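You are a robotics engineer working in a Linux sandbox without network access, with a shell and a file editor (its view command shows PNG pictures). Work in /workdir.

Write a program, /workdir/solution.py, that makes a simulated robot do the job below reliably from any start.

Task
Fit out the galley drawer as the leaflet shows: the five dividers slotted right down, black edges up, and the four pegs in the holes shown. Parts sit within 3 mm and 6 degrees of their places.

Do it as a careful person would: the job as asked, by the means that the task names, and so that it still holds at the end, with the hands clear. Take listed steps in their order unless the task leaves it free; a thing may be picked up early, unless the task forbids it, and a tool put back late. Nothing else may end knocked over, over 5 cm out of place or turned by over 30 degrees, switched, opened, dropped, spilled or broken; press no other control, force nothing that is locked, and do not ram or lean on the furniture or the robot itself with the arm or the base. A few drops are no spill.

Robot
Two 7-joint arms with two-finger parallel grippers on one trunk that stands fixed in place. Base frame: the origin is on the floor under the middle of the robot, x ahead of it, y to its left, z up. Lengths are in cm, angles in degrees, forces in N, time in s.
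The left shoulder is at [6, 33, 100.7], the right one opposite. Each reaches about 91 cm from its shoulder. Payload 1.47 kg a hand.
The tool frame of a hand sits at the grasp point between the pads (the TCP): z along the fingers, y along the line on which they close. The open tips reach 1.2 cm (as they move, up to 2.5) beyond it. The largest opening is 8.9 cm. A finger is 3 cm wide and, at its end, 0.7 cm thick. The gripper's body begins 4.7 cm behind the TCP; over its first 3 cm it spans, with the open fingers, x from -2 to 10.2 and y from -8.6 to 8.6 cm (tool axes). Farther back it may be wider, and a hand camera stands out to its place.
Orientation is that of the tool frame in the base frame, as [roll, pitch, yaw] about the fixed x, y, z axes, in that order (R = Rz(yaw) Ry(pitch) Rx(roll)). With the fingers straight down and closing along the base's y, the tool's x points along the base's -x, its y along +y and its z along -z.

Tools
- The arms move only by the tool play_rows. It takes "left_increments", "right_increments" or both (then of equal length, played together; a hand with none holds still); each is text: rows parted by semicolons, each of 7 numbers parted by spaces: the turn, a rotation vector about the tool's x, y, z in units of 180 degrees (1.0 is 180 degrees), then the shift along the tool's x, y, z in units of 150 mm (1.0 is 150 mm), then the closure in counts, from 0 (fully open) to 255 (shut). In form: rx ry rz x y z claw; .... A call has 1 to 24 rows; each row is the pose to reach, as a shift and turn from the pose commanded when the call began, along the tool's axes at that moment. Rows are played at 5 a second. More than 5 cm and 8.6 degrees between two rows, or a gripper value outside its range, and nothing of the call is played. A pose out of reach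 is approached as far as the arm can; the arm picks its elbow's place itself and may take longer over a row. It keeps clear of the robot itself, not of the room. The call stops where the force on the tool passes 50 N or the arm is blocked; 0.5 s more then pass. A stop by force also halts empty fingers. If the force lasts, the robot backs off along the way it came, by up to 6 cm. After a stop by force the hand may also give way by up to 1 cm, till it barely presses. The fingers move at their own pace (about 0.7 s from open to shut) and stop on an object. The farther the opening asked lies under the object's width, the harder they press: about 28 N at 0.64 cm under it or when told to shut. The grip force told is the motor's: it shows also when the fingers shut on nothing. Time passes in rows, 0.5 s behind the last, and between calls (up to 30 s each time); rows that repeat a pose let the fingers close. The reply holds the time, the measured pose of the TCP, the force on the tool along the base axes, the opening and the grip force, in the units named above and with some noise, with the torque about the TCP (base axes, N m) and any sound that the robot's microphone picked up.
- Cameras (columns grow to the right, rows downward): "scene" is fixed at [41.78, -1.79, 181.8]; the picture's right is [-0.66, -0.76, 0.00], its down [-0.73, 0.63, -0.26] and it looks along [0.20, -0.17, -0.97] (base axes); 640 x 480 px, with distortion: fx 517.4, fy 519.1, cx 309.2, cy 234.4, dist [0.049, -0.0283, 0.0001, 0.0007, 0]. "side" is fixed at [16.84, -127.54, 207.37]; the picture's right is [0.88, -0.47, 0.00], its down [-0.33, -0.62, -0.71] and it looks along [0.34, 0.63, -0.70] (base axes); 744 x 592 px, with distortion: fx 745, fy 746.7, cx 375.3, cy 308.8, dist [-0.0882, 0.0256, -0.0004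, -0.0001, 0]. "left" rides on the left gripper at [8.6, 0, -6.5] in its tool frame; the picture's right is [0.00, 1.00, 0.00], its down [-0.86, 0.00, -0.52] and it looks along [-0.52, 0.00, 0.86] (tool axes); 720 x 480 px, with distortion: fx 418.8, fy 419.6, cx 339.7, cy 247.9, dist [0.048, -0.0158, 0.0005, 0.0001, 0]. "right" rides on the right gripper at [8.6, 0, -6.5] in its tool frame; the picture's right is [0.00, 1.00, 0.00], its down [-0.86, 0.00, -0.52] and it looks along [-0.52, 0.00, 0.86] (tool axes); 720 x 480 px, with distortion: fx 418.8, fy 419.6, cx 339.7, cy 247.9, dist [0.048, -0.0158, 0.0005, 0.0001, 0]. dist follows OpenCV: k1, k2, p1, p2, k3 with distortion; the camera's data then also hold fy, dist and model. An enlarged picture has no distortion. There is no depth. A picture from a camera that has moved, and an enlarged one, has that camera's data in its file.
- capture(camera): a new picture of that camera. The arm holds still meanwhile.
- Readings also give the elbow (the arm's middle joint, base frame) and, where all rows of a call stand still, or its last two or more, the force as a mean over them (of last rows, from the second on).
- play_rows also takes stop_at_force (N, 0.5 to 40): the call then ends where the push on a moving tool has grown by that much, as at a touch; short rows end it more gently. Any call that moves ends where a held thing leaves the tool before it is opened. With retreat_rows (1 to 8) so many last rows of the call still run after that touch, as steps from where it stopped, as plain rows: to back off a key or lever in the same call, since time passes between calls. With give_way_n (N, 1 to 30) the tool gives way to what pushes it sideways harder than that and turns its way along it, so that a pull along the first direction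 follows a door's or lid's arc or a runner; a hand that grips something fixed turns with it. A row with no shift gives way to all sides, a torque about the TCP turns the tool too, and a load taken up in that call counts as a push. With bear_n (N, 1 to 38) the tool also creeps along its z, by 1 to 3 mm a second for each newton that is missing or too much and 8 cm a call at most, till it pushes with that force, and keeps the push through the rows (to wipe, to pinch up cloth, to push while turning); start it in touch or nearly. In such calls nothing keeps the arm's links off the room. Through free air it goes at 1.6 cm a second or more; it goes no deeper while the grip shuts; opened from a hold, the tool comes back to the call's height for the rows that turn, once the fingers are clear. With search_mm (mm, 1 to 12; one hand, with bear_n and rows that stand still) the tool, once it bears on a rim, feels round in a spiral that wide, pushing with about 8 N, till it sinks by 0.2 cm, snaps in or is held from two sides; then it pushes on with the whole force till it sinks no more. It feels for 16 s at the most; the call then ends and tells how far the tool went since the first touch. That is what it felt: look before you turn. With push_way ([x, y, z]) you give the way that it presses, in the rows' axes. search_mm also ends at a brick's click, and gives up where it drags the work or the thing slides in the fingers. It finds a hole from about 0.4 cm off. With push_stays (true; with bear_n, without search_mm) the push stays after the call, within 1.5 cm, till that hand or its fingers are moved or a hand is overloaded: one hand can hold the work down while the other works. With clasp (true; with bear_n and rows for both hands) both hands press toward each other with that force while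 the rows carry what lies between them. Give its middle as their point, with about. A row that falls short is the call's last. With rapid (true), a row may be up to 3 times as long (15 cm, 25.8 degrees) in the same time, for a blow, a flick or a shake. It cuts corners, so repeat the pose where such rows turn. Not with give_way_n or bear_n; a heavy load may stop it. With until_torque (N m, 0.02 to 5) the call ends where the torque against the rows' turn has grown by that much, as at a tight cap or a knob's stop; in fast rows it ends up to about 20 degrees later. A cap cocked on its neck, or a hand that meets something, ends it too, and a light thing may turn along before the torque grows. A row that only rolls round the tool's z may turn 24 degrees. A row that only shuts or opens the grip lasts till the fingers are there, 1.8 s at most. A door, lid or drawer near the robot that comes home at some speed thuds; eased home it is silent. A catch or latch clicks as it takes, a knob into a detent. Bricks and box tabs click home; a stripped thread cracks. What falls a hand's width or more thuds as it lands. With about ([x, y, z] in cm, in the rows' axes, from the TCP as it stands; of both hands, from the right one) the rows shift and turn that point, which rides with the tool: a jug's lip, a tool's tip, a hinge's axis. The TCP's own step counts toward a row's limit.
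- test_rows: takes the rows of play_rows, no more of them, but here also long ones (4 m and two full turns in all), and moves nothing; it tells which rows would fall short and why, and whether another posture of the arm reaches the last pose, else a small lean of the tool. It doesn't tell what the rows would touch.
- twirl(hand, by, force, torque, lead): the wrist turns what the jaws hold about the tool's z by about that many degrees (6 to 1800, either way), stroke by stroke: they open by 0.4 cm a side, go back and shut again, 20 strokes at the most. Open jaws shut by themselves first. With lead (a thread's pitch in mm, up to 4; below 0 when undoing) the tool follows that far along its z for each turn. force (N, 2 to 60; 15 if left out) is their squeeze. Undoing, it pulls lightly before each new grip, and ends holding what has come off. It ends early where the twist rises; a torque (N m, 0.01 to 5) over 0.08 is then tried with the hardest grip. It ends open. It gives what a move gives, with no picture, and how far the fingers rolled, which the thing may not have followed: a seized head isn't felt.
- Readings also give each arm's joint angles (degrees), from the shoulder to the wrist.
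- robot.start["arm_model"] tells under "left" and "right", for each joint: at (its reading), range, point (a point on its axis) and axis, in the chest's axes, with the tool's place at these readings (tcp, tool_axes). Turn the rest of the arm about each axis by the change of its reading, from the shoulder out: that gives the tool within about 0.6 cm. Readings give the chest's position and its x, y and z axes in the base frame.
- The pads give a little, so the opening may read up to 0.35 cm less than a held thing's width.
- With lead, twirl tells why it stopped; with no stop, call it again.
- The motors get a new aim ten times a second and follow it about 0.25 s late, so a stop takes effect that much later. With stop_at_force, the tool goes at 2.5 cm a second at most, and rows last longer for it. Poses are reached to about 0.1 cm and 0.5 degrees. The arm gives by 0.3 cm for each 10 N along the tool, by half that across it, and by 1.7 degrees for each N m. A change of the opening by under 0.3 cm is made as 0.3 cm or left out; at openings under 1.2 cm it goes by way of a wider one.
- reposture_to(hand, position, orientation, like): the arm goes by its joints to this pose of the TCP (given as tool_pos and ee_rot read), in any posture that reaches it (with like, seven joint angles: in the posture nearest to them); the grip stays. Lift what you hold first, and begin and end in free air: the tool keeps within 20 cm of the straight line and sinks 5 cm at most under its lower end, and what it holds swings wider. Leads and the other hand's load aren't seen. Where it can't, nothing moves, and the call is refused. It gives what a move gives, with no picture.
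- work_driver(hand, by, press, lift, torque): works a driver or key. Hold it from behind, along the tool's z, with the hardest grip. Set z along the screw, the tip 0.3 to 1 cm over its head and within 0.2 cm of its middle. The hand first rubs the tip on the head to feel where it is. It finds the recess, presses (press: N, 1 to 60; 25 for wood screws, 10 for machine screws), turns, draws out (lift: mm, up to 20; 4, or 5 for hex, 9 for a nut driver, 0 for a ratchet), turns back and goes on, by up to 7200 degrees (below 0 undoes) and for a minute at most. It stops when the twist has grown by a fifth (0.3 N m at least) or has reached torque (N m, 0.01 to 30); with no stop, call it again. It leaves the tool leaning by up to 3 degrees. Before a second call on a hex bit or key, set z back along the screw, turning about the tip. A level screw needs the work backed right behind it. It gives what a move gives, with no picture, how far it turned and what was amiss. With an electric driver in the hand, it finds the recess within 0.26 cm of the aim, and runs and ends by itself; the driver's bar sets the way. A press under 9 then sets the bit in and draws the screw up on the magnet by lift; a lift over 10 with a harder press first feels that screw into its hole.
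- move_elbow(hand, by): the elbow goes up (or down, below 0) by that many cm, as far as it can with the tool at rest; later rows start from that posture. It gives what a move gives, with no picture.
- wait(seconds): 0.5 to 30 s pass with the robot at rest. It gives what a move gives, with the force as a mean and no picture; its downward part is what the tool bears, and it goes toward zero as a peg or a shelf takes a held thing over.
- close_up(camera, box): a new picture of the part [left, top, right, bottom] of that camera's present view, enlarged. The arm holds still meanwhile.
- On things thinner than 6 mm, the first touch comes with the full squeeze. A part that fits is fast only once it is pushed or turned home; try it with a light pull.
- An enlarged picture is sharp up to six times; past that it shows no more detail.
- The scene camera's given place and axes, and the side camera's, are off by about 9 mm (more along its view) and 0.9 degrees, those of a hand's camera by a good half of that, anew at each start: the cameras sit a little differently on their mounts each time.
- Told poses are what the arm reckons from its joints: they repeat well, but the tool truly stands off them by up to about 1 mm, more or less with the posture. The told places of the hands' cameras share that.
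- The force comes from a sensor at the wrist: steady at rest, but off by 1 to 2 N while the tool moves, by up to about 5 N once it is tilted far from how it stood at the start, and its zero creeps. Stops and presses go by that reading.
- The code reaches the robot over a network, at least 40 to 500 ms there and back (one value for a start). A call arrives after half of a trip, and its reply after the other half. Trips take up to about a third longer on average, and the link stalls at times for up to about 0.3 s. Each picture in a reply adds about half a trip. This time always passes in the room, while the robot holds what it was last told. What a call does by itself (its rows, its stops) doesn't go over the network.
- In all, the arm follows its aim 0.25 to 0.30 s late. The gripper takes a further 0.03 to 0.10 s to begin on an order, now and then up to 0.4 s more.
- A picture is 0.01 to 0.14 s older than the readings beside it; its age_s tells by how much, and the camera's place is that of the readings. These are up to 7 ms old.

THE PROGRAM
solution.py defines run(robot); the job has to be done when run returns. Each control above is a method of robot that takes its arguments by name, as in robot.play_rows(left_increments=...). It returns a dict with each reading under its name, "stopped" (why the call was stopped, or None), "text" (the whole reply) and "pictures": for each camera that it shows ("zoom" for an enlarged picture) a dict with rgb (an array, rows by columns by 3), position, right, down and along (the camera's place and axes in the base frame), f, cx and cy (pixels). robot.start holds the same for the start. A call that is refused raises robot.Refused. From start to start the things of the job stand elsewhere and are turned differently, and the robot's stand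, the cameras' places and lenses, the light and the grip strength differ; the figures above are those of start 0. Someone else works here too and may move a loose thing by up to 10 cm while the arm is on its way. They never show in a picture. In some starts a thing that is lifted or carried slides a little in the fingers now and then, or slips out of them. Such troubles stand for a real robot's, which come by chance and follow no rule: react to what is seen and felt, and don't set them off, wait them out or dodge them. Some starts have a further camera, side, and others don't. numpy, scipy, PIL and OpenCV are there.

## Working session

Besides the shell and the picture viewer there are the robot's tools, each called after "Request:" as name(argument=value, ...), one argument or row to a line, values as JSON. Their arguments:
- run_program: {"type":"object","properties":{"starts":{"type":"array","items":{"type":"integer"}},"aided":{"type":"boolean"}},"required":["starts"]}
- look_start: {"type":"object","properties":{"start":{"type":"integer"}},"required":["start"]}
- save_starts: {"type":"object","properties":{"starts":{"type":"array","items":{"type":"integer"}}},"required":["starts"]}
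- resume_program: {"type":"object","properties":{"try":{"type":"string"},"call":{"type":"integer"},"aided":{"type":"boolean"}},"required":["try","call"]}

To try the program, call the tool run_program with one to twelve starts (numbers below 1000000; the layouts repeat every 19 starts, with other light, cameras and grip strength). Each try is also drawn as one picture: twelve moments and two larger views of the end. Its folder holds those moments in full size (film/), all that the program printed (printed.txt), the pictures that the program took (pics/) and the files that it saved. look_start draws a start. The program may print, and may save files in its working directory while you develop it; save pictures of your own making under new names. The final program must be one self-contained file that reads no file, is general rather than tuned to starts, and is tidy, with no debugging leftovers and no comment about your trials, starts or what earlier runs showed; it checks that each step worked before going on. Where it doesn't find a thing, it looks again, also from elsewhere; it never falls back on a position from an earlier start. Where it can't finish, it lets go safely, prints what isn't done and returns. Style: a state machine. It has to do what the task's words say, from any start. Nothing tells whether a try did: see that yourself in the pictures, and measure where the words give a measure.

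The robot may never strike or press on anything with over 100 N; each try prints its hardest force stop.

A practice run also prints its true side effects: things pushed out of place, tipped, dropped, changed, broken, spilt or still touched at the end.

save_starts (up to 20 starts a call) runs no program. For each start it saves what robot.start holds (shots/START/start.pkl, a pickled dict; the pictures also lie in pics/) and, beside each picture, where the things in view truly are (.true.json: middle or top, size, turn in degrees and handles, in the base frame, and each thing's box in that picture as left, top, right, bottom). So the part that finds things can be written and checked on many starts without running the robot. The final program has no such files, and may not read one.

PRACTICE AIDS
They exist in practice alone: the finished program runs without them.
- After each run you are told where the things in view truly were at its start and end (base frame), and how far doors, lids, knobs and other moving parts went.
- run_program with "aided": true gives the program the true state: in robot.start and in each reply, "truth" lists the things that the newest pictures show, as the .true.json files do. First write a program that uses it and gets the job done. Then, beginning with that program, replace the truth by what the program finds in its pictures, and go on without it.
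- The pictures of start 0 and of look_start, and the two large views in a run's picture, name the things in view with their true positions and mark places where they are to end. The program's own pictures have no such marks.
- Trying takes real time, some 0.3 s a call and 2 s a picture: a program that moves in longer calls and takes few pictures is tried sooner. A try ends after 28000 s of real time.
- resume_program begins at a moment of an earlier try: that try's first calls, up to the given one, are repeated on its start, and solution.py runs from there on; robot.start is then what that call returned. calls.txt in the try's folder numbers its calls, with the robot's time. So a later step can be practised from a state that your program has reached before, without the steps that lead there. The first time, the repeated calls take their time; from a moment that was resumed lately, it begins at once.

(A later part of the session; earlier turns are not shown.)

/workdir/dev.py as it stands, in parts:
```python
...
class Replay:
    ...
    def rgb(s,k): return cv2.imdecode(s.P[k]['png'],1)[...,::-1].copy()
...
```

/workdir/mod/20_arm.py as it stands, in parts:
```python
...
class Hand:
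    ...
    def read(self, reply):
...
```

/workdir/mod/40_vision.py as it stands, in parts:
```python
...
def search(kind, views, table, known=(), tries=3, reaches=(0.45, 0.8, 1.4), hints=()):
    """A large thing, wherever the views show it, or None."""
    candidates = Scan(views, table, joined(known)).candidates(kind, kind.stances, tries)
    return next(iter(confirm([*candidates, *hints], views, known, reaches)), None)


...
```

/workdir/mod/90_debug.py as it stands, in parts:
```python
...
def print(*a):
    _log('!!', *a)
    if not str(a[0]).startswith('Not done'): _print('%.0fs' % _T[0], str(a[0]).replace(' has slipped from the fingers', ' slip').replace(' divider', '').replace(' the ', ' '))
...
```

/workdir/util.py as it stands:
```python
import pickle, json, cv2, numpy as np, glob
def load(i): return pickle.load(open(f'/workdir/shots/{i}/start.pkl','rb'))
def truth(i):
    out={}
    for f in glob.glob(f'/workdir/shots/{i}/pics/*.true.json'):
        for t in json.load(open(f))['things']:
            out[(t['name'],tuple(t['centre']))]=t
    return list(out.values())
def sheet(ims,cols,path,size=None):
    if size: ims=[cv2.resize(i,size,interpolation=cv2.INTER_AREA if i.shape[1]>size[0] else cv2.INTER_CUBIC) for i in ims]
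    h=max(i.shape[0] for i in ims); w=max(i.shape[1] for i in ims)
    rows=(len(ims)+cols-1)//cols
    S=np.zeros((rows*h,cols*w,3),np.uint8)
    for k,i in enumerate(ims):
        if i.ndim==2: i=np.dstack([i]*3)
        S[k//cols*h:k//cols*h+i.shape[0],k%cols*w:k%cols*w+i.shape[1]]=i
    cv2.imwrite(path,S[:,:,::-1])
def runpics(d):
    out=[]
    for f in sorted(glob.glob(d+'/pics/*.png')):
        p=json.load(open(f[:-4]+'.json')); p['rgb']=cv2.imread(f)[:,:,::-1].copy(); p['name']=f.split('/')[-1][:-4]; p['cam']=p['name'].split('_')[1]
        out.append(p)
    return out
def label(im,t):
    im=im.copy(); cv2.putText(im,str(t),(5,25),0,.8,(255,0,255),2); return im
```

```bash
cd /workdir; grep -n -E "STATE|!!|STOP|SOUND|search" runs/024_start88/log.txt | sed -n '45,90p' | cut -c1-200 | sed 's/  */ /g'; echo; ./lg 24 92 STOP 12 8 3 | cut -c1-220
```

```text
156: 252.3 STATE insert
173: 286.3 STATE choose
174: 286.3 STATE pick left cross divider at (-2, 0) in the drawer cost 1.7 tool [0.39 0. 2.56] [-0.31 -0. -0.95] W0.6+1.4 [75.8 48.2 76.9] t0
184: 305.1 STATE carry
187: 308.3 STATE insert
194: 314.9 STATE carry
199: 321.9 STATE insert
216: 356.1 STATE choose
217: 356.1 STATE pick left comb divider at (6.38, 3.6) in the drawer cost 5.9 tool [-5.19 0. 2.56] [ 0.31 -0. -0.95] W0.6+1.4 [ 72.1 -13. 76.9] t1
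227: 376.1 STATE carry
232: 381.8 STATE insert
246: 404.3 STOP play_rows stopped in row 9 (left hand): the force on the tool changed by as much as was asked; the commanded pose now lies on the row's line, as far along as the tool got
251: 409.1 search [76, 77, 78, 79] None
252: 409.1 !! insert: the drawer is not to be seen
253: 409.1 STATE recover
255: 415.6 STATE carry
260: 421.5 STATE insert
266: 430.1 search [80, 81, 82, 83] None
267: 430.1 !! insert: the drawer is not to be seen
268: 430.1 STATE recover
270: 435.6 STATE carry
274: 440.4 STATE insert
280: 448.7 search [84, 85, 86, 87] None
281: 448.7 !! insert: the drawer is not to be seen
282: 448.7 STATE recover
284: 455.2 STATE set_down
293: 470.3 STOP play_rows stopped in row 8 (left hand): the force on the tool changed by as much as was asked; the commanded pose now lies on the row's line, as far along as the tool got
297: 475.8 STATE find_parts
339: 547.9 search [88, 89, 90, 91, 92, 93, 94, 95, 96, 97, 98, 99, 100, 101, 102] dra[68.4 40.9 74. ] t0 2404/2892/13
345: 547.9 STATE choose
346: 547.9 STATE move_drawer left [-5.86 7.92] cost 3.4 tool [ 7. -12.15 6.49] [ 0. -0. -1.] W2.7+1.4 [68.3 40.8 74. ] t0
353: 586.3 STATE find_parts
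368: 610.2 search [106, 107, 108, 109, 110] dra[68.4 41. 74. ] t0 571/776/3
374: 610.2 STATE choose
375: 610.2 STATE move_drawer left [-5.94 7.91] cost 3.3 tool [ 7. -12.15 6.49] [ 0. -0. -1.] W2.7+1.4 [68.2 41. 74. ] t0
385: 635.3 STATE find_parts
400: 659.0 search [114, 115, 116, 117, 118] dra[68.4 41. 74. ] t0 578/772/3
407: 659.0 STATE choose
408: 659.0 STATE move_drawer left [-4.44 7.91] cost 2.9 tool [ 7. -12.15 6.49] [ 0. -0. -1.] W2.7+1.4 [68.3 41. 74. ] t0
418: 684.5 STATE find_parts
433: 709.0 search [122, 123, 124, 125, 126] dra[68.4 41. 74. ] t0 582/776/3
440: 709.0 STATE choose
441: 709.0 STATE move_drawer left [-4.44 7.91] cost 2.8 tool [ 7. -12.15 6.49] [ 0. -0. -1.] W2.7+1.4 [68.2 41.1 74. ] t0
451: 735.0 STATE find_parts
466: 759.4 search [130, 131, 132, 133, 134] dra[68.4 41. 74. ] t0 586/774/3
473: 759.4 STATE choose

 167.2 slide left True to [67.71 -17.62 86.51] err [-0.01 0.01 -0.06] rot 0.13 F [-0.3 -0.1 -0.7] w 0.63 slack 5.0
 168.2 fit#10 [30, 31, 32, 33] drawe 468/500/4 d=[-0.01 -0.02 0. -0. 0. -0.01]
 168.2 fit#11 [30, 31, 32, 33] cross 134/148/4 d=[0.08 0. -0.02 0. -0.59 0.06]
 168.2 fit#12 [30, 31, 32, 33] cross 136/149/4 d=[0. -0. -0.04 0.01 0.08 0.05] drawe 469/501/4 d=[0.01 -0. 0. -0. 0. 0.]
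 170.0 slide left True to [67.71 -17.65 86.5] err [-0.01 0.07 0.] rot 0.19 F [-0.1 -0.3 -0.6] w 0.63 slack 5.0
 179.4 slide left True to [67.7 -17.58 80.4] err [0.05 -0.07 0.06] rot 0.10 F [-0.1 -0.3 1.4] w 0.63 slack 4.6
 180.4 grip left 1.6 -> 1.59 [-0.2 -0.3 0.1]
 184.0 slide left True to [66.69 -17.57 87.78] err [0.01 -0.03 0.02] rot 0.00 F [-0.1 -0.3 0.2] w 1.59 slack 5.7
 185.1 fit#13 [34, 35, 36, 37] drawe 537/567/4 d=[-0.01 0. 0. -0. -0. 0.]
 185.1 fit#14 [34, 35, 36, 37] drawe 535/568/4 d=[-0.01 -0.01 0. -0. -0. -0.02] cross 167/210/3 d=[0.07 0.04 -0.02 1.41 -0.03 -0.05]
 187.8 repose right True [45. -32. 109.] dq 11 w 8.88
 189.7 repose right True [30. -33. 73.] dq 1 w 8.88
 191.2 STOP reposture_to stopped (right hand): the force on the tool passed its limit at 50 N (the readings are from after the stop); the commanded pose is now the measured one
 191.2 repose right False [17. -51. 71.] dq 16 w 8.88
 191.2 repose right False [17. -51. 71.] dq 16 w 8.88
 193.0 repose right True [26. -55. 85.] dq 1 w 8.88
 194.7 repose right True [35. -43. 101.] dq 0 w 8.88
 194.7 repose right True [35. -43. 101.] dq 0 w 8.88
 197.3 repose left True [64. 27. 104.] dq 1 w 1.59
 199.1 repose left True [35. 43. 101.] dq 1 w 1.59
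 199.1 repose left True [35. 43. 101.] dq 1 w 1.59
--
 486.0 STATE insert
 488.1 repose left True [58. 27. 97.] dq 2 w 8.85
 490.1 repose left True [58. 10. 92.] dq 0 w 8.85
 490.1 repose left True [58. 10. 92.] dq 0 w 8.85
 492.2 fit#49 [93, 94, 95, 96] drawe 402/431/4 d=[0.01 -0.01 0. -0. 0. -0.02]
 492.2 fit#50 [93, 94, 95, 96] peg 57/64/3 d=[-0.06 0.07 0.28 0.31 0.16 0.]
 492.2 fit#51 [93, 94, 95, 96] peg 55/63/3 d=[-0.04 -0.01 0.12 0.14 0.03 0.] drawe 395/422/4 d=[0.03 0. 0. -0. 0. -0.]
 497.2 slide right True to [73.97 4.45 83.79] err [-0.05 -0.02 0.04] rot 0.00 F [-0.5 0.4 -0.2] w 1.95 slack 2.8
 498.2 fit#52 [97, 98, 99, 100] drawe 349/370/4 d=[-0.05 -0.01 0. 0. -0. 0.]
 498.2 fit#53 [97, 98, 99, 100] peg 54/58/3 d=[-0.01 0.02 -0.07 -0.23 -0.05 0.]
 498.2 fit#54 [97, 98, 99, 100] peg 53/55/3 d=[-0.01 -0.01 0.11 0.09 -0.19 0.] drawe 347/368/4 d=[0.02 0.01 0. -0. -0. 0.02]
 500.6 slide right True to [73.92 4.45 82.65] err [0.01 0.04 -0.05] rot 0.10 F [-0.6 0.4 -0.3] w 1.95 slack 2.7
 503.0 STOP play_rows stopped in row 9 (right hand): the force on the tool changed by as much as was asked; the commanded pose now lies on the row's line, as far along as the tool got
 503.0 slide right False to [73.93 4.49 81.15] err [0.04 -0.06 0.93] rot 0.10 F [-0.4 0.6 0.] w 1.95 slack 2.7
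 504.0 slide right True to [73.93 4.49 82.6] err [0. 0.06 0.05] rot 0.14 F [-0.6 0.6 -0.5] w 1.95 slack 2.7
 505.0 fit#55 [101, 102, 103, 104] drawe 325/343/4 d=[-0.01 -0.01 0. -0. 0. -0.]
 505.0 fit#56 [101, 102, 103, 104] peg 46/54/3 d=[-0. 0. 0.05 0.17 0.06 -0.]
 505.0 fit#57 [101, 102, 103, 104] peg 45/54/3 d=[0.01 0. 0.02 0.19 -0. -0.] drawe 325/343/4 d=[-0. 0. 0. -0. 0. 0.01]
 506.8 slide right True to [73.92 4.52 82.69] err [0.01 0.04 -0.06] rot 0.00 F [-0.6 0.6 -0.4] w 1.95 slack 2.7
 509.4 slide right True to [73.93 4.56 81.19] err [-0.03 -0.1 0.09] rot 0.10 F [-0.8 -0.1 1.] w 1.95 slack 2.7
 510.4 grip right 3.0 -> 2.97 [-0.5 0.6 0.2]
```

View /workdir/runs/024_start88/film.png

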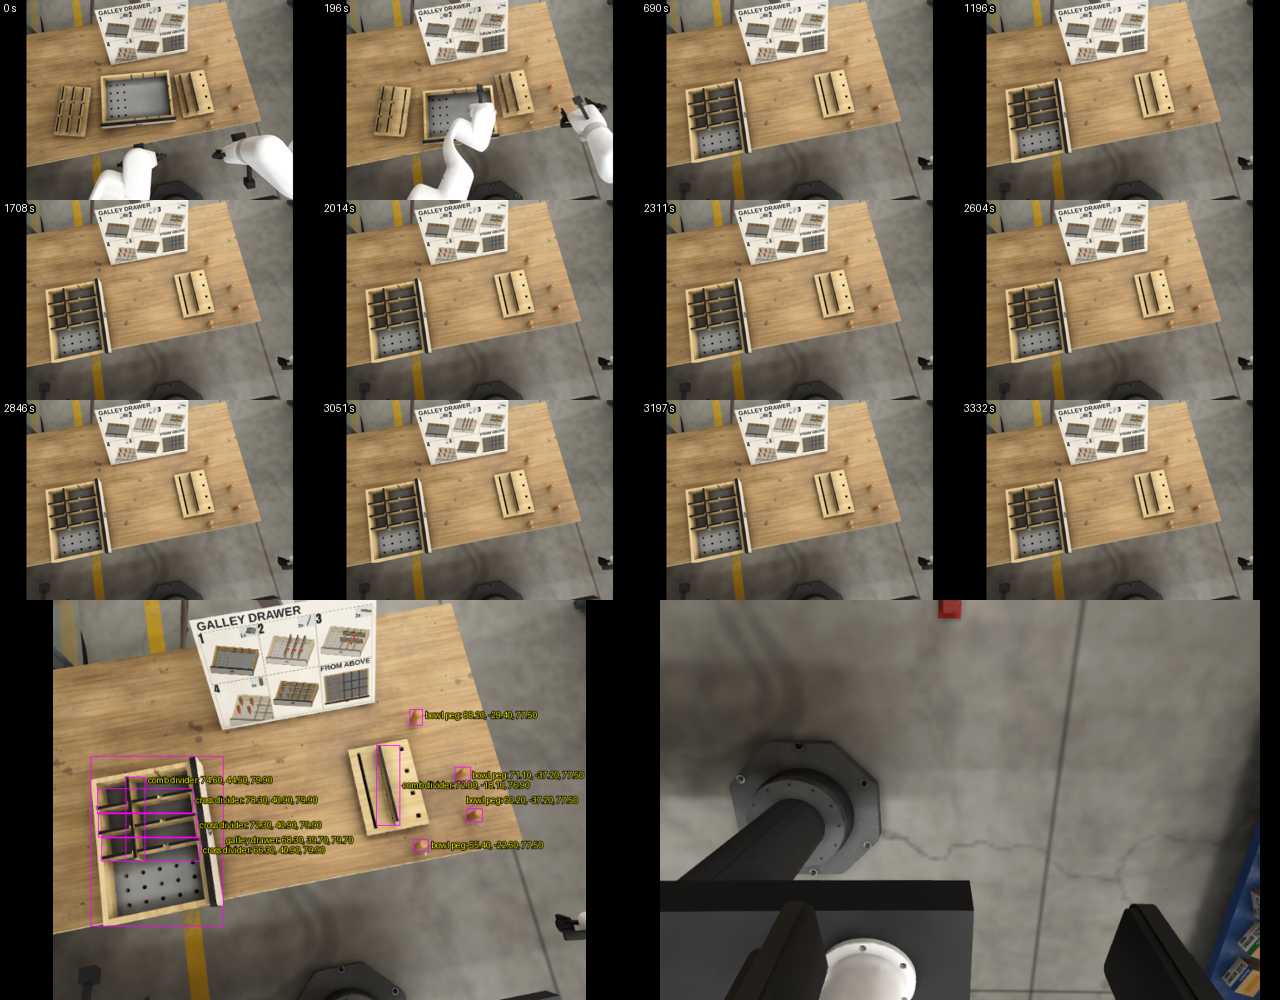

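```bash
cd /workdir; sed -n '227,297p' runs/024_start88/log.txt | cut -c1-200 | sed 's/  */ /g'; cat > tmp/a14.py <<'EOF'
exec(open('dev.py').read())
R=Replay(24,88)
ims=[label(cv2.resize(R.rgb(k),(400,280)),'%d %s %.0f'%(k,R.P[k]['cam'],R.P[k]['t'])) for k in range(72,92)]
sheet(ims,4,'pics/s88.png')
EOF
python tmp/a14.py
```

```text
 376.1 STATE carry
 378.4 repose left True [68. 0. 92.] dq 1 w 0.63
 380.6 repose left True [65. 11. 99.] dq 2 w 0.63
 380.6 repose left True [65. 11. 99.] dq 2 w 0.63
 381.8 repose left True [70. 9. 88.] dq 1 w 0.63
 381.8 STATE insert
 384.1 repose right True [ 49. -34. 99.] dq 3 w 8.89
 386.5 repose right True [52. 8. 94.] dq 3 w 8.89
 386.5 repose right True [52. 8. 94.] dq 3 w 8.89
 388.8 fit#30 [68, 69, 70, 71] drawe 435/490/4 d=[-0.02 0.02 -0. 0. -0. -0.04]
 388.8 fit#31 [68, 69, 70, 71] comb 145/154/4 d=[-0.1 0.1 0.11 -0.5 -0.05 0.31]
 388.8 fit#32 [68, 69, 70, 71] comb 129/153/4 d=[-0.08 0.02 0.17 0.22 -0.17 0.34]
 388.8 fit#33 [68, 69, 70, 71] comb 146/154/4 d=[-0.07 -0.03 0.17 0.28 -0.12 0.12] drawe 432/476/4 d=[ 0.05 -0.01 -0. -0. -0. 0.03]
 392.2 slide left True to [70.08 8.77 86.67] err [ 0.04 -0.09 0.01] rot 0.25 F [-0.1 0.1 -0.2] w 0.63 slack 4.7
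 393.4 fit#34 [72, 73, 74, 75] drawe 423/462/4 d=[-0.05 0.02 -0. -0. -0. -0.04]
 393.4 fit#35 [72, 73, 74, 75] comb 146/155/4 d=[-0.02 0.02 0.01 -0.43 -0.01 0.03]
 393.4 fit#36 [72, 73, 74, 75] comb 131/154/4 d=[-0.02 -0.07 0.04 -0.58 -0.05 0.04]
 393.4 fit#37 [72, 73, 74, 75] comb 144/154/4 d=[-0.03 -0.04 0.07 -0.08 -0.06 -0.03] drawe 422/461/4 d=[ 0.01 -0.01 -0. -0. -0. 0.05]
 396.3 slide left True to [70.07 8.76 86.69] err [-0.04 0.05 -0.01] rot 0.55 F [-0.1 0. 0.3] w 0.63 slack 4.8
 404.3 STOP play_rows stopped in row 9 (left hand): the force on the tool changed by as much as was asked; the commanded pose now lies on the row's line, as far along as the tool got
 404.3 slide left False to [70.03 8.81 80.63] err [-0.01 -0.11 1.78] rot 0.71 F [ 0. -2.9 0.4] w 0.63 slack 5.3
 407.9 slide left True to [70.03 8.81 86.68] err [0.08 0.09 0.02] rot 0.41 F [ 0.1 -0.1 -13. ] w 1.08 slack 4.7
 409.1 fit#38 [76, 77, 78, 79] drawe 59/464/1 d=[-0.16 -0.12 0. -0. 0. -1.15]
 409.1 fit#39 [76, 77, 78, 79] drawe 70/499/0 d=[-0.06 -0.08 0. -0. 0. -0.02]
 409.1 search [76, 77, 78, 79] None
 409.1 !! insert: the drawer is not to be seen
 409.1 STATE recover
 415.6 slide left True to [70.11 8.91 88. ] err [-0.08 -0.05 -0.02] rot 0.10 F [ -0.1 0.5 -13. ] w 1.08 slack 4.5
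 415.6 STATE carry
 418.1 repose right True [ 50. -33. 100.] dq 1 w 8.89
 420.4 repose right True [ 35. -43. 101.] dq 0 w 8.89
 420.4 repose right True [ 35. -43. 101.] dq 0 w 8.89
 421.5 repose left True [70. 9. 88.] dq 1 w 1.12
 421.5 STATE insert
 424.6 repose right True [ 50. -34. 97.] dq 6 w 8.89
 427.6 repose right True [52. 8. 94.] dq 3 w 8.89
 427.6 repose right True [52. 8. 94.] dq 3 w 8.89
 430.1 fit#40 [80, 81, 82, 83] drawe 59/481/0 d=[-0.1 -0.21 0. -0. -0. -0.45]
 430.1 fit#41 [80, 81, 82, 83] drawe 73/500/0 d=[-0.09 -0.01 0. 0. -0. -0.4 ]
 430.1 search [80, 81, 82, 83] None
 430.1 !! insert: the drawer is not to be seen
 430.1 STATE recover
 435.6 slide left True to [70.09 8.77 88. ] err [-0.03 -0.04 -0.05] rot 0.00 F [ 0.2 0.3 -13.1] w 1.12 slack 4.4
 435.6 STATE carry
 438.1 repose right True [ 50. -34. 98.] dq 1 w 8.89
 440.4 repose right True [ 35. -43. 101.] dq 0 w 8.89
 440.4 repose right True [ 35. -43. 101.] dq 0 w 8.89
 440.4 STATE insert
 442.7 repose right True [ 58. -19. 98.] dq 3 w 8.89
 446.3 repose right True [52. -1. 94.] dq 107 w 8.89
 446.3 repose right True [52. -1. 94.] dq 107 w 8.89
 448.7 fit#42 [84, 85, 86, 87] drawe 84/517/0 d=[-0.21 -0.33 0. 0. 0. -0.6 ]
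 448.7 fit#43 [84, 85, 86, 87] drawe 98/531/1 d=[ 0.08 0.03 0. 0. -0. 0.24]
 448.7 search [84, 85, 86, 87] None
 448.7 !! insert: the drawer is not to be seen
 448.7 STATE recover
 455.2 slide left True to [70.04 8.77 88. ] err [-0.01 0. -0.01] rot 0.00 F [ 0.1 0. -12.8] w 1.12 slack 4.5
 455.2 STATE set_down
 457.2 repose right True [53. -2. 90.] dq 4 w 8.89
 459.1 repose right True [51. -1. 99.] dq 2 w 8.89
 459.1 repose right True [51. -1. 99.] dq 2 w 8.89
 462.0 repose right True [ 56. -19. 96.] dq 2 w 8.89
 464.1 repose right True [ 35. -43. 101.] dq 0 w 8.89
 464.1 repose right True [ 35. -43. 101.] dq 0 w 8.89
 467.1 repose left True [68. 43. 93.] dq 2 w 1.12
 468.1 repose left True [70. 43. 88.] dq 1 w 0.94
 470.3 STOP play_rows stopped in row 8 (left hand): the force on the tool changed by as much as was asked; the commanded pose now lies on the row's line, as far along as the tool got
 470.3 slide left False to [69.5 43.48 78.88] err [-0.01 -0.06 7.82] rot 0.22 F [ 0.7 0.6 -9.5] w 0.8 slack 14.7
 472.2 grip left 2.0 -> 1.96 [-0.4 0. 0. ]
 475.8 slide left True to [67.39 43.44 93.28] err [0.02 0.03 0.01] rot 0.00 F [-0.4 0.3 -0.1] w 1.96 slack 15.4
 475.8 STATE find_parts
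```

View /workdir/pics/s88.png

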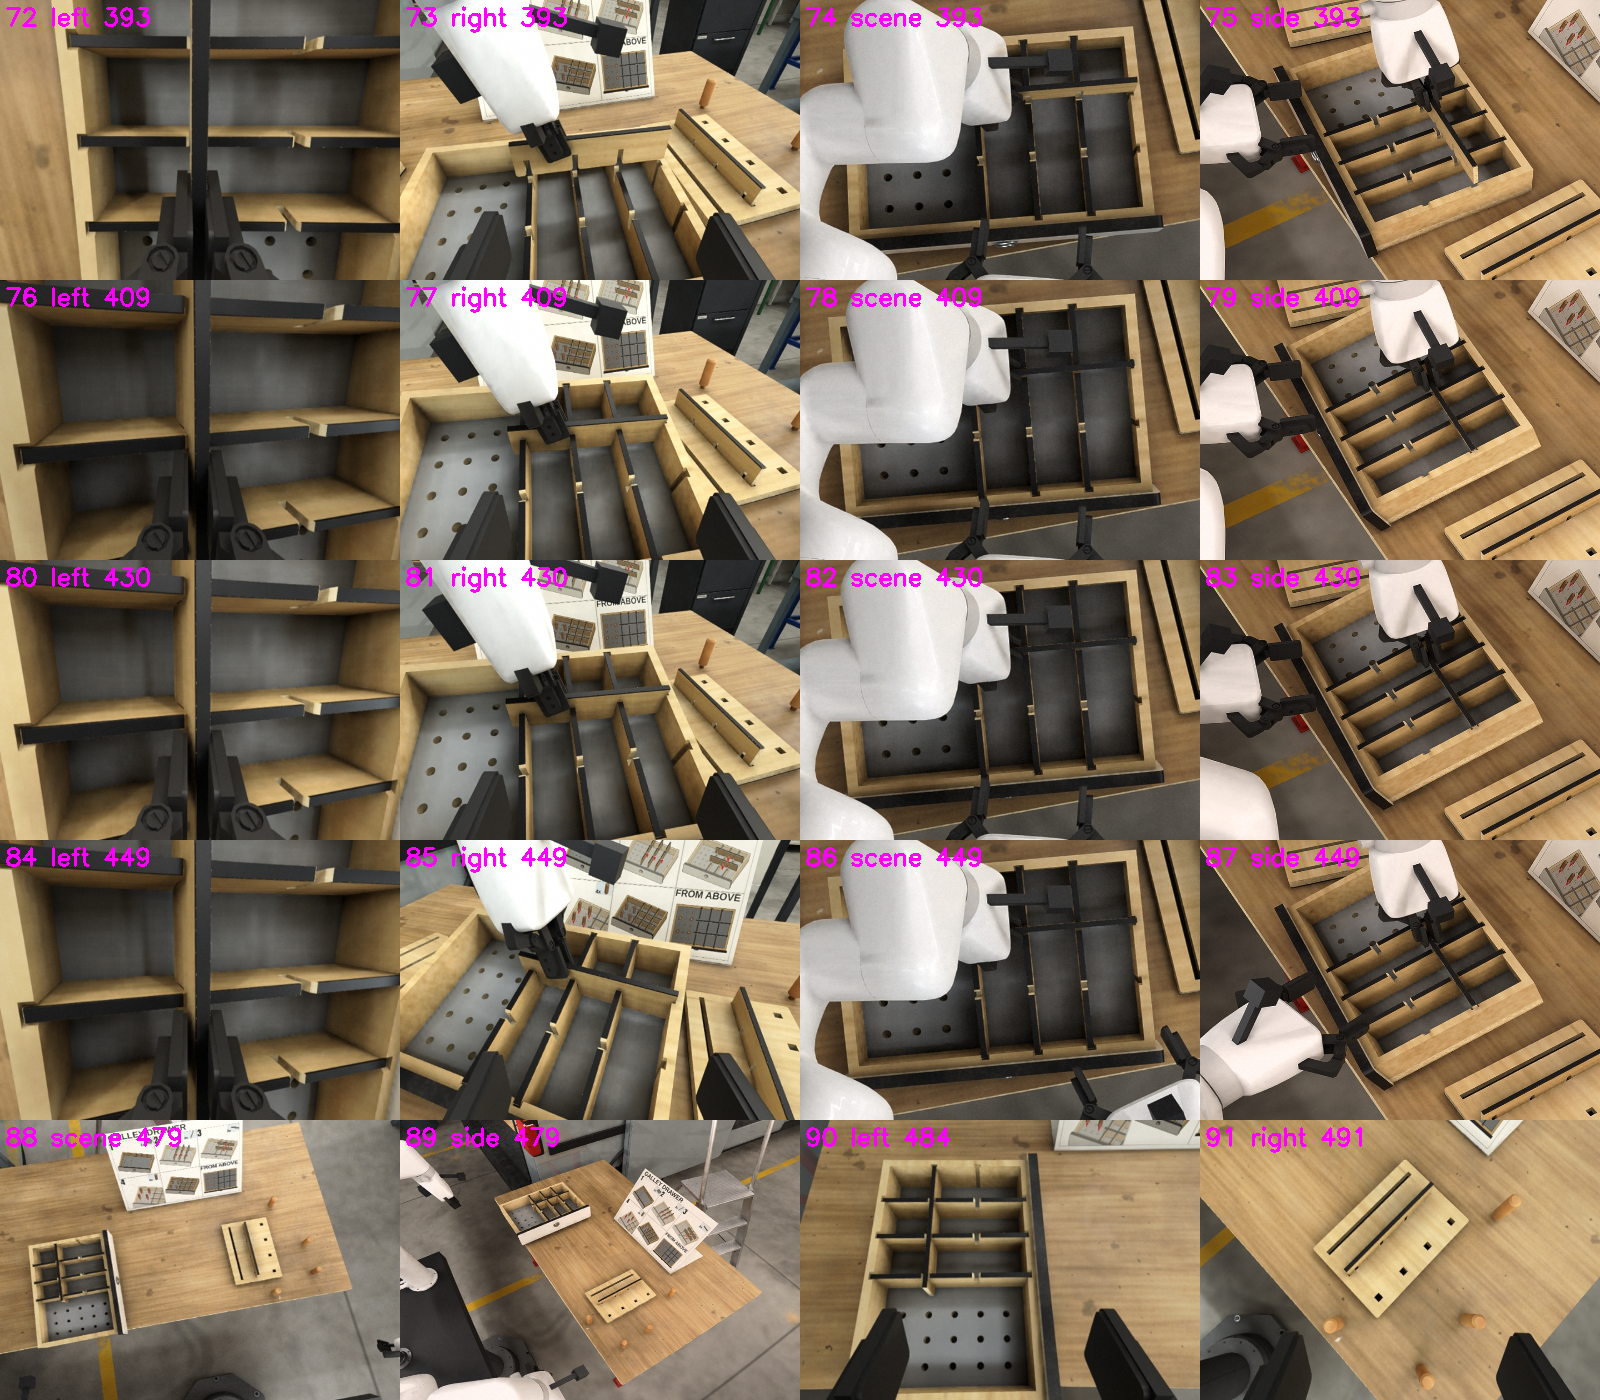

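```bash
cd /workdir; python - <<'EOF'
import glob,re,collections
n=collections.Counter()
for f in sorted(glob.glob('runs/0[12][0-9]_start*/log.txt')):
    L=open(f).read().split('\n'); st=''; kind=''
    for i,l in enumerate(L):
        if 'STATE' in l:
            st=l.split()[2]
            if st=='pick': kind=l.split()[4]
        if st=='insert' and ' grip ' in l and (' 1.6 ->' in l or ' 3.0 ->' in l): n[kind]+=1
        if st=='insert' and ' slide ' in l and 'False' in l:
            nx=[re.sub(' +',' ',x) for x in L[i+1:i+3] if 'STOP' not in x][0]
            if kind!='peg': print(f[5:16],kind,re.sub(' +',' ',l).split('err')[1][:60],'||',nx.split()[1],nx.split('F')[-1][:26])
            else: n['pegstop']+=1
print(n)
EOF
```

```text
011_start0/ cross  [ 0.01 -0.1 5.11] rot 0.32 F [-1. 0.5 2.2] w 0.64 slack 6.1 || slide  [-0.8 0.4 0.9] w 0.64 sla
011_start0/ cross  [ 0.01 -0.06 5.09] rot 0.10 F [-0.9 0.5 2.4] w 0.64 slack 6 || slide  [-0.8 0.6 1. ] w 0.64 sla
011_start0/ cross  [-0.01 -0.07 5.14] rot 0.08 F [-0.8 0.3 2. ] w 0.64 slack 6 || slide  [-1.1 0.4 0.8] w 0.64 sla
011_start0/ cross  [ 0.07 -0.11 5.11] rot 0.10 F [-1.2 0.5 1.8] w 0.64 slack 6 || slide  [-0.8 0.4 1. ] w 0.64 sla
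011_start0/ cross  [ 0.02 -0.04 5.12] rot 0.10 F [-1.4 0.7 1.8] w 0.64 slack 6 || slide  [-1.3 0.3 0.9] w 0.64 sla
011_start0/ cross  [0.1 0.05 5.1 ] rot 0.10 F [-1.7 0.7 2.3] w 0.64 slack 6.4 || slide  [-1.3 0.5 0.8] w 0.64 sla
011_start0/ cross  [-0.08 -0.05 5.18] rot 0.41 F [-1.6 0.9 2. ] w 0.64 slack 6 || slide  [-0.9 0.6 1. ] w 0.64 sla
011_start0/ cross  [ 0.01 -0.04 5.12] rot 0.22 F [-1.3 0.1 1.9] w 0.64 slack 6 || slide  [-1.1 0.6 0.8] w 0.64 sla
011_start0/ cross  [-0.03 -0.04 5.1 ] rot 0.07 F [-1.3 0.9 2.4] w 0.64 slack 7 || slide  [-1.1 0.6 0.8] w 0.64 sla
011_start0/ cross  [0. 0.08 5.09] rot 0.14 F [-1. 0.6 1.8] w 0.64 slack 6.8 || slide  [-1.2 0.5 0.7] w 0.64 sla
011_start0/ cross  [-0.03 0.04 5.29] rot 0.22 F [-0.6 0.6 1.5] w 0.64 slack 6. || slide  [-1.1 0.6 1.3] w 0.64 sla
011_start0/ cross  [-0.06 0.02 5.31] rot 0.46 F [-1. 0.7 1.7] w 0.64 slack 6.6 || slide  [-0.8 0.6 0.6] w 0.64 sla
011_start0/ cross  [ 0.05 -0.01 5.09] rot 0.10 F [-1. 0.6 1.8] w 0.64 slack 6. || slide  [-0.8 0.9 0.9] w 0.64 sla
011_start0/ cross  [0.04 0.01 5.12] rot 0.14 F [-0.9 0.8 1.9] w 0.64 slack 6.7 || slide  [-0.8 0.7 0.9] w 0.64 sla
011_start0/ cross  [-0.03 0. 5.15] rot 0.00 F [-0.7 0.9 2.5] w 0.64 slack 6.8 || slide  [-1. 0.6 0.8] w 0.64 slac
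011_start0/ cross  [0. 0.01 5.13] rot 0.00 F [-1.2 1. 2.1] w 0.64 slack 7.2 || slide  [-0.8 0.8 0.9] w 0.64 sla
011_start0/ cross  [0.03 0.02 5.11] rot 0.19 F [-0.6 1.1 2. ] w 0.64 slack 7.1 || slide  [-0.9 0.9 1. ] w 0.64 sla
011_start0/ cross  [ 0. -0.03 5.25] rot 0.23 F [-1.4 1.1 2.6] w 0.64 slack 7.0 || slide  [-1.5 0.4 0.8] w 0.64 sla
011_start0/ cross  [ 0.05 -0.09 5.25] rot 0.30 F [-1. 1. 2.4] w 0.64 slack 7.1 || slide  [-0.7 0.6 0.7] w 0.64 sla
011_start0/ cross  [0. 0.02 5.13] rot 0.14 F [-1.5 1. 2.1] w 0.64 slack 7.3 || slide  [-0.8 0.8 0.7] w 0.64 sla
011_start0/ cross  [-0.05 -0.07 5.14] rot 0.07 F [-0.9 0.7 1.3] w 0.64 slack 7 || slide  [-1.1 0.7 0.7] w 0.64 sla
011_start0/ cross  [ 0.04 -0.04 5.29] rot 0.10 F [-1.2 0.8 2.2] w 0.64 slack 7 || slide  [-0.8 0.6 0.7] w 0.64 sla
011_start0/ cross  [ 0.07 -0.09 5.3 ] rot 0.14 F [-1.4 1.1 2.5] w 0.64 slack 7 || slide  [-0.7 0.7 0.6] w 0.64 sla
011_start0/ cross  [ 0.04 -0.04 5.25] rot 0.22 F [-0.7 1.2 2.2] w 0.64 slack 7 || slide  [-0.3 1. 0.6] w 0.64 slac
011_start0/ cross  [ 0.02 -0.02 5.28] rot 0.12 F [-1. 0.9 1.8] w 0.64 slack 7. || slide  [-0.8 1. 0.8] w 0.64 slac
011_start0/ cross  [ 0.11 -0.04 5.27] rot 0.29 F [-1.1 1.3 2.5] w 0.64 slack 7 || slide  [-0.4 0.9 0.7] w 0.64 sla
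011_start0/ cross  [0.07 0. 5.23] rot 0.00 F [-0.9 1.2 2.4] w 0.64 slack 7.6 || slide  [-0.6 0.8 0.7] w 0.64 sla
011_start0/ cross  [0.04 0.01 5.28] rot 0.10 F [-0.9 1.2 1.7] w 0.64 slack 7.8 || slide  [-0.4 1.1 0.9] w 0.64 sla
011_start0/ cross  [0. 0. 5.28] rot 0.10 F [-1.2 1.2 1.9] w 0.64 slack 7.9 || slide  [-1. 1.4 0.9] w 0.64 slac
011_start0/ cross  [-0.06 0. 5.3 ] rot 0.52 F [-0.4 0.9 2.1] w 0.64 slack 7.9 || slide  [-0.7 1.2 0.8] w 0.64 sla
011_start0/ cross  [0.1 0. 5.26] rot 0.30 F [-1.1 0.9 2.2] w 0.64 slack 7.8 || slide  [-0.9 1.1 0.8] w 0.64 sla
011_start0/ cross  [-0.02 0.03 5.18] rot 0.07 F [-1.8 1.8 2. ] w 0.64 slack 8. || slide  [-0.8 1.1 0.9] w 0.64 sla
011_start0/ cross  [0.02 0.01 5.28] rot 0.10 F [0. 0.9 2.3] w 0.64 slack 8.2 || slide  [-0.9 1. 1. ] w 0.64 slac
011_start0/ cross  [-0.02 -0.11 5.3 ] rot 0.14 F [-1.3 1.4 2.7] w 0.64 slack 8 || slide  [-0.9 1.2 0.9] w 0.64 sla
011_start0/ cross  [-0.02 -0.01 5.32] rot 0.00 F [-0.8 1.1 2.4] w 0.64 slack 8 || slide  [-0.8 1. 0.9] w 0.64 slac
011_start0/ cross  [0.02 0.01 5.32] rot 0.14 F [-0.7 0.8 1.9] w 0.64 slack 7.8 || slide  [-1. 1. 1.] w 0.64 slack 
013_start2/ cross  [ 0.1 -0.04 0.49] rot 0.45 F [0.3 0.7 1.5] w 0.64 slack 8.7 || slide  [ 0.7 0. -0.4] w 0.64 sla
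013_start6/ comb  [0.06 0.04 4.51] rot 0.10 F [ 0.6 0.1 -0.9] w 0.63 slack 8. || slide  [ 0.2 0.1 -1.2] w 0.63 sl
014_start7/ comb  [-0.01 -0.02 2.51] rot 0.41 F [-0.4 0.8 0.8] w 0.64 slack 4 || slide  [ 0. -0.3 -0.9] w 0.64 sl
014_start7/ comb  [0.12 0.08 5.04] rot 0.18 F [-0.7 0.2 0.4] w 0.64 slack 4.4 || slide  [ 0. -0.4 -0.8] w 0.64 sl
014_start7/ comb  [ 0.02 -0.11 5.09] rot 0.29 F [-0.3 -0.9 -0.6] w 0.64 slack || slide  [-0.1 -0.4 -0.4] w 0.64 s
014_start7/ comb  [0.01 0. 2.58] rot 0.13 F [-0.4 -0.2 0.5] w 0.64 slack 4.4 || slide  [-0.2 -0.4 -0.9] w 0.64 s
014_start7/ comb  [0.13 0.17 4.4 ] rot 0.10 F [-0.1 0.8 -0.2] w 0.64 slack 4. || slide  [-0.3 -0.3 -0.5] w 0.64 s
014_start7/ comb  [ 0.12 -0.04 4.98] rot 0.58 F [-0.5 -0.7 0.9] w 0.64 slack  || slide  [ 0. -0.2 -0.8] w 0.64 sl
014_start7/ comb  [ 0.1 -0.03 5.07] rot 0.20 F [-0.5 0.2 1.5] w 0.64 slack 1. || slide  [-0.2 -0.3 -0.7] w 0.64 s
018_start24 cross  [ 0.1 -0.05 0.45] rot 0.22 F [0.5 0.8 0.3] w 0.64 slack 12. || slide  [ 0.8 0.7 -1. ] w 0.64 sl
021_start51 comb  [ 0.07 -0.08 0.53] rot 0.14 F [-1.3 -0.4 0.4] w 0.64 slack  || slide  [-1.1 -0.2 -0.9] w 0.64 s
022_start63 comb  [ 0.06 -0.04 0.7 ] rot 0.73 F [-0.9 -0.8 1.5] w 0.65 slack  || slide  [-0.3 -0.3 -0.5] w 0.65 s
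024_start86 comb  [-0.05 0.06 4.77] rot 0.22 F [-1.4 -0.8 -1.9] w 0.65 slack  || slide  [-1.6 -0.8 -2. ] w 0.65 s
024_start88 comb  [-0.01 -0.11 1.78] rot 0.71 F [ 0. -2.9 0.4] w 0.63 slack 5 || slide  [ 0.1 -0.1 -13. ] w 1.08 
024_start89 comb  [0.04 0.02 0.66] rot 0.41 F [-0.1 -0.2 0.1] w 0.65 slack 3. || slide  [-0.1 -0.4 -0.5] w 0.65 s
024_start89 comb  [0.06 0.02 0.61] rot 0.14 F [-0.6 -0.4 0.7] w 0.65 slack 3. || slide  [ 0.2 -0.3 -0.2] w 0.65 s
Counter({'peg': 303, 'cross': 296, 'comb': 174, 'pegstop': 149})
```

```bash
cd /workdir; python - <<'EOF'
import glob,re,collections
import numpy as np
n=collections.Counter(); dz=[]
for f in sorted(glob.glob('runs/01[5-9]_start*/log.txt')+glob.glob('runs/02[0-9]_start*/log.txt')):
    L=open(f).read().split('\n'); st=''; kind=''; shut=False; f0=None
    for i,l in enumerate(L):
        if 'STATE' in l:
            st=l.split()[2]; shut=False; f0=None
            if st=='pick': kind=l.split()[4]; head=l
        if st=='pick' and ' grip ' in l and ' 0 ->' in l: shut=True; n['picks']+=1; continue
        if st=='pick' and ' slide ' in l:
            F=np.array(re.search(r'F \[([^\]]*)\]',l).group(1).split(),float)
            if f0 is None: f0=F
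            if shut and ('False' in l or abs(F-f0).max()>2.5): print(f[5:16],kind,re.sub(' +',' ',head)[-40:],re.sub(' +',' ',l).split('err')[1][:60],f0)
        m=re.search(r'repose (\w+) \w+ \[([^\]]*)\]',l)
        if m:
            p=np.array(m.group(2).split(),float); n['repose']+=1
            if p[0]<26 or p[2]<80 and p[0]<50: n['odd']+=1; dz.append((f[5:16],p.tolist()))
print(n); print(dz[:40])
EOF
grep -n "play_rows\|close_up" runs/024_start88/calls.txt | awk '$2>395 && $2<410'
```

```text
Counter({'repose': 26230, 'picks': 821, 'odd': 59})
[('017_start3/', [27.0, -15.0, 72.0]), ('017_start3/', [22.0, -18.0, 71.0]), ('017_start3/', [22.0, -18.0, 71.0]), ('017_start3/', [22.0, -18.0, 71.0]), ('017_start3/', [29.0, -43.0, 77.0]), ('019_start35', [31.0, -35.0, 70.0]), ('019_start35', [19.0, -48.0, 68.0]), ('019_start35', [10.0, -61.0, 77.0]), ('019_start35', [10.0, -61.0, 77.0]), ('019_start35', [10.0, -61.0, 77.0]), ('019_start35', [25.0, -58.0, 90.0]), ('019_start35', [37.0, -34.0, 77.0]), ('019_start38', [48.0, 19.0, 78.0]), ('019_start38', [28.0, -15.0, 76.0]), ('019_start38', [21.0, -15.0, 75.0]), ('019_start38', [21.0, -15.0, 75.0]), ('019_start38', [21.0, -15.0, 75.0]), ('019_start38', [20.0, -18.0, 78.0]), ('019_start38', [19.0, -19.0, 82.0]), ('019_start38', [19.0, -19.0, 82.0]), ('019_start38', [19.0, -19.0, 82.0]), ('019_start38', [19.0, -28.0, 79.0]), ('019_start38', [24.0, -36.0, 82.0]), ('019_start38', [24.0, -36.0, 82.0]), ('021_start54', [31.0, -35.0, 70.0]), ('021_start54', [10.0, -61.0, 77.0]), ('021_start54', [10.0, -61.0, 77.0]), ('021_start54', [25.0, -59.0, 90.0]), ('021_start54', [37.0, -34.0, 77.0]), ('021_start57', [48.0, 20.0, 78.0]), ('021_start57', [30.0, -13.0, 71.0]), ('021_start57', [24.0, -19.0, 70.0]), ('021_start57', [24.0, -19.0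, 70.0]), ('023_start73', [31.0, -35.0, 70.0]), ('023_start73', [10.0, -61.0, 77.0]), ('023_start73', [10.0, -61.0, 77.0]), ('023_start73', [25.0, -58.0, 90.0]), ('023_start73', [37.0, -34.0, 77.0]), ('023_start73', [37.0, 17.0, 76.0]), ('023_start73', [32.0, 36.0, 70.0])]
230:230 396.3 s play_rows
231:231 401.8 s play_rows
232:232 404.3 s play_rows
233:233 407.9 s play_rows
237:237 409.9 s close_up
```

```bash
cd /workdir; ls; wc -l mod/*; cat build.sh; cat ed.py
```

```text
build.sh
dev.py
ed.py
lg
mod
mod_bak1
mod_bak2
mod_bak3
mod_bak4
mod_bak5
mod_bak6
pics
runs
shots
solution.py
src
st
start0
tmp
util.py
   188 mod/10_geometry.py
   246 mod/20_arm.py
   358 mod/30_things.py
   520 mod/40_vision.py
   678 mod/50_planner.py
   630 mod/60_job.py
    85 mod/90_debug.py
  2705 total
#!/bin/bash
cd /workdir
if [ "$1" = final ]; then cat mod/[0-8]*.py > solution.py; else cat mod/[0-8]*.py mod/90_debug.py $1 > solution.py; fi
python -c "import ast;ast.parse(open('solution.py').read())" && wc -l solution.py
def sub(p,*pairs):
    p='/workdir/mod/'+[f for f in __import__('os').listdir('/workdir/mod') if f.startswith(p)][0]
    s=open(p).read()
    for a,b in pairs:
        if isinstance(a,tuple):
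            i=s.index(a[0]); j=s.index(a[1],i) if a[1] else len(s); s=s[:i]+b+s[j:]
        else:
            assert s.count(a)==1,(a,s.count(a)); s=s.replace(a,b)
    open(p,'w').write(s)
```

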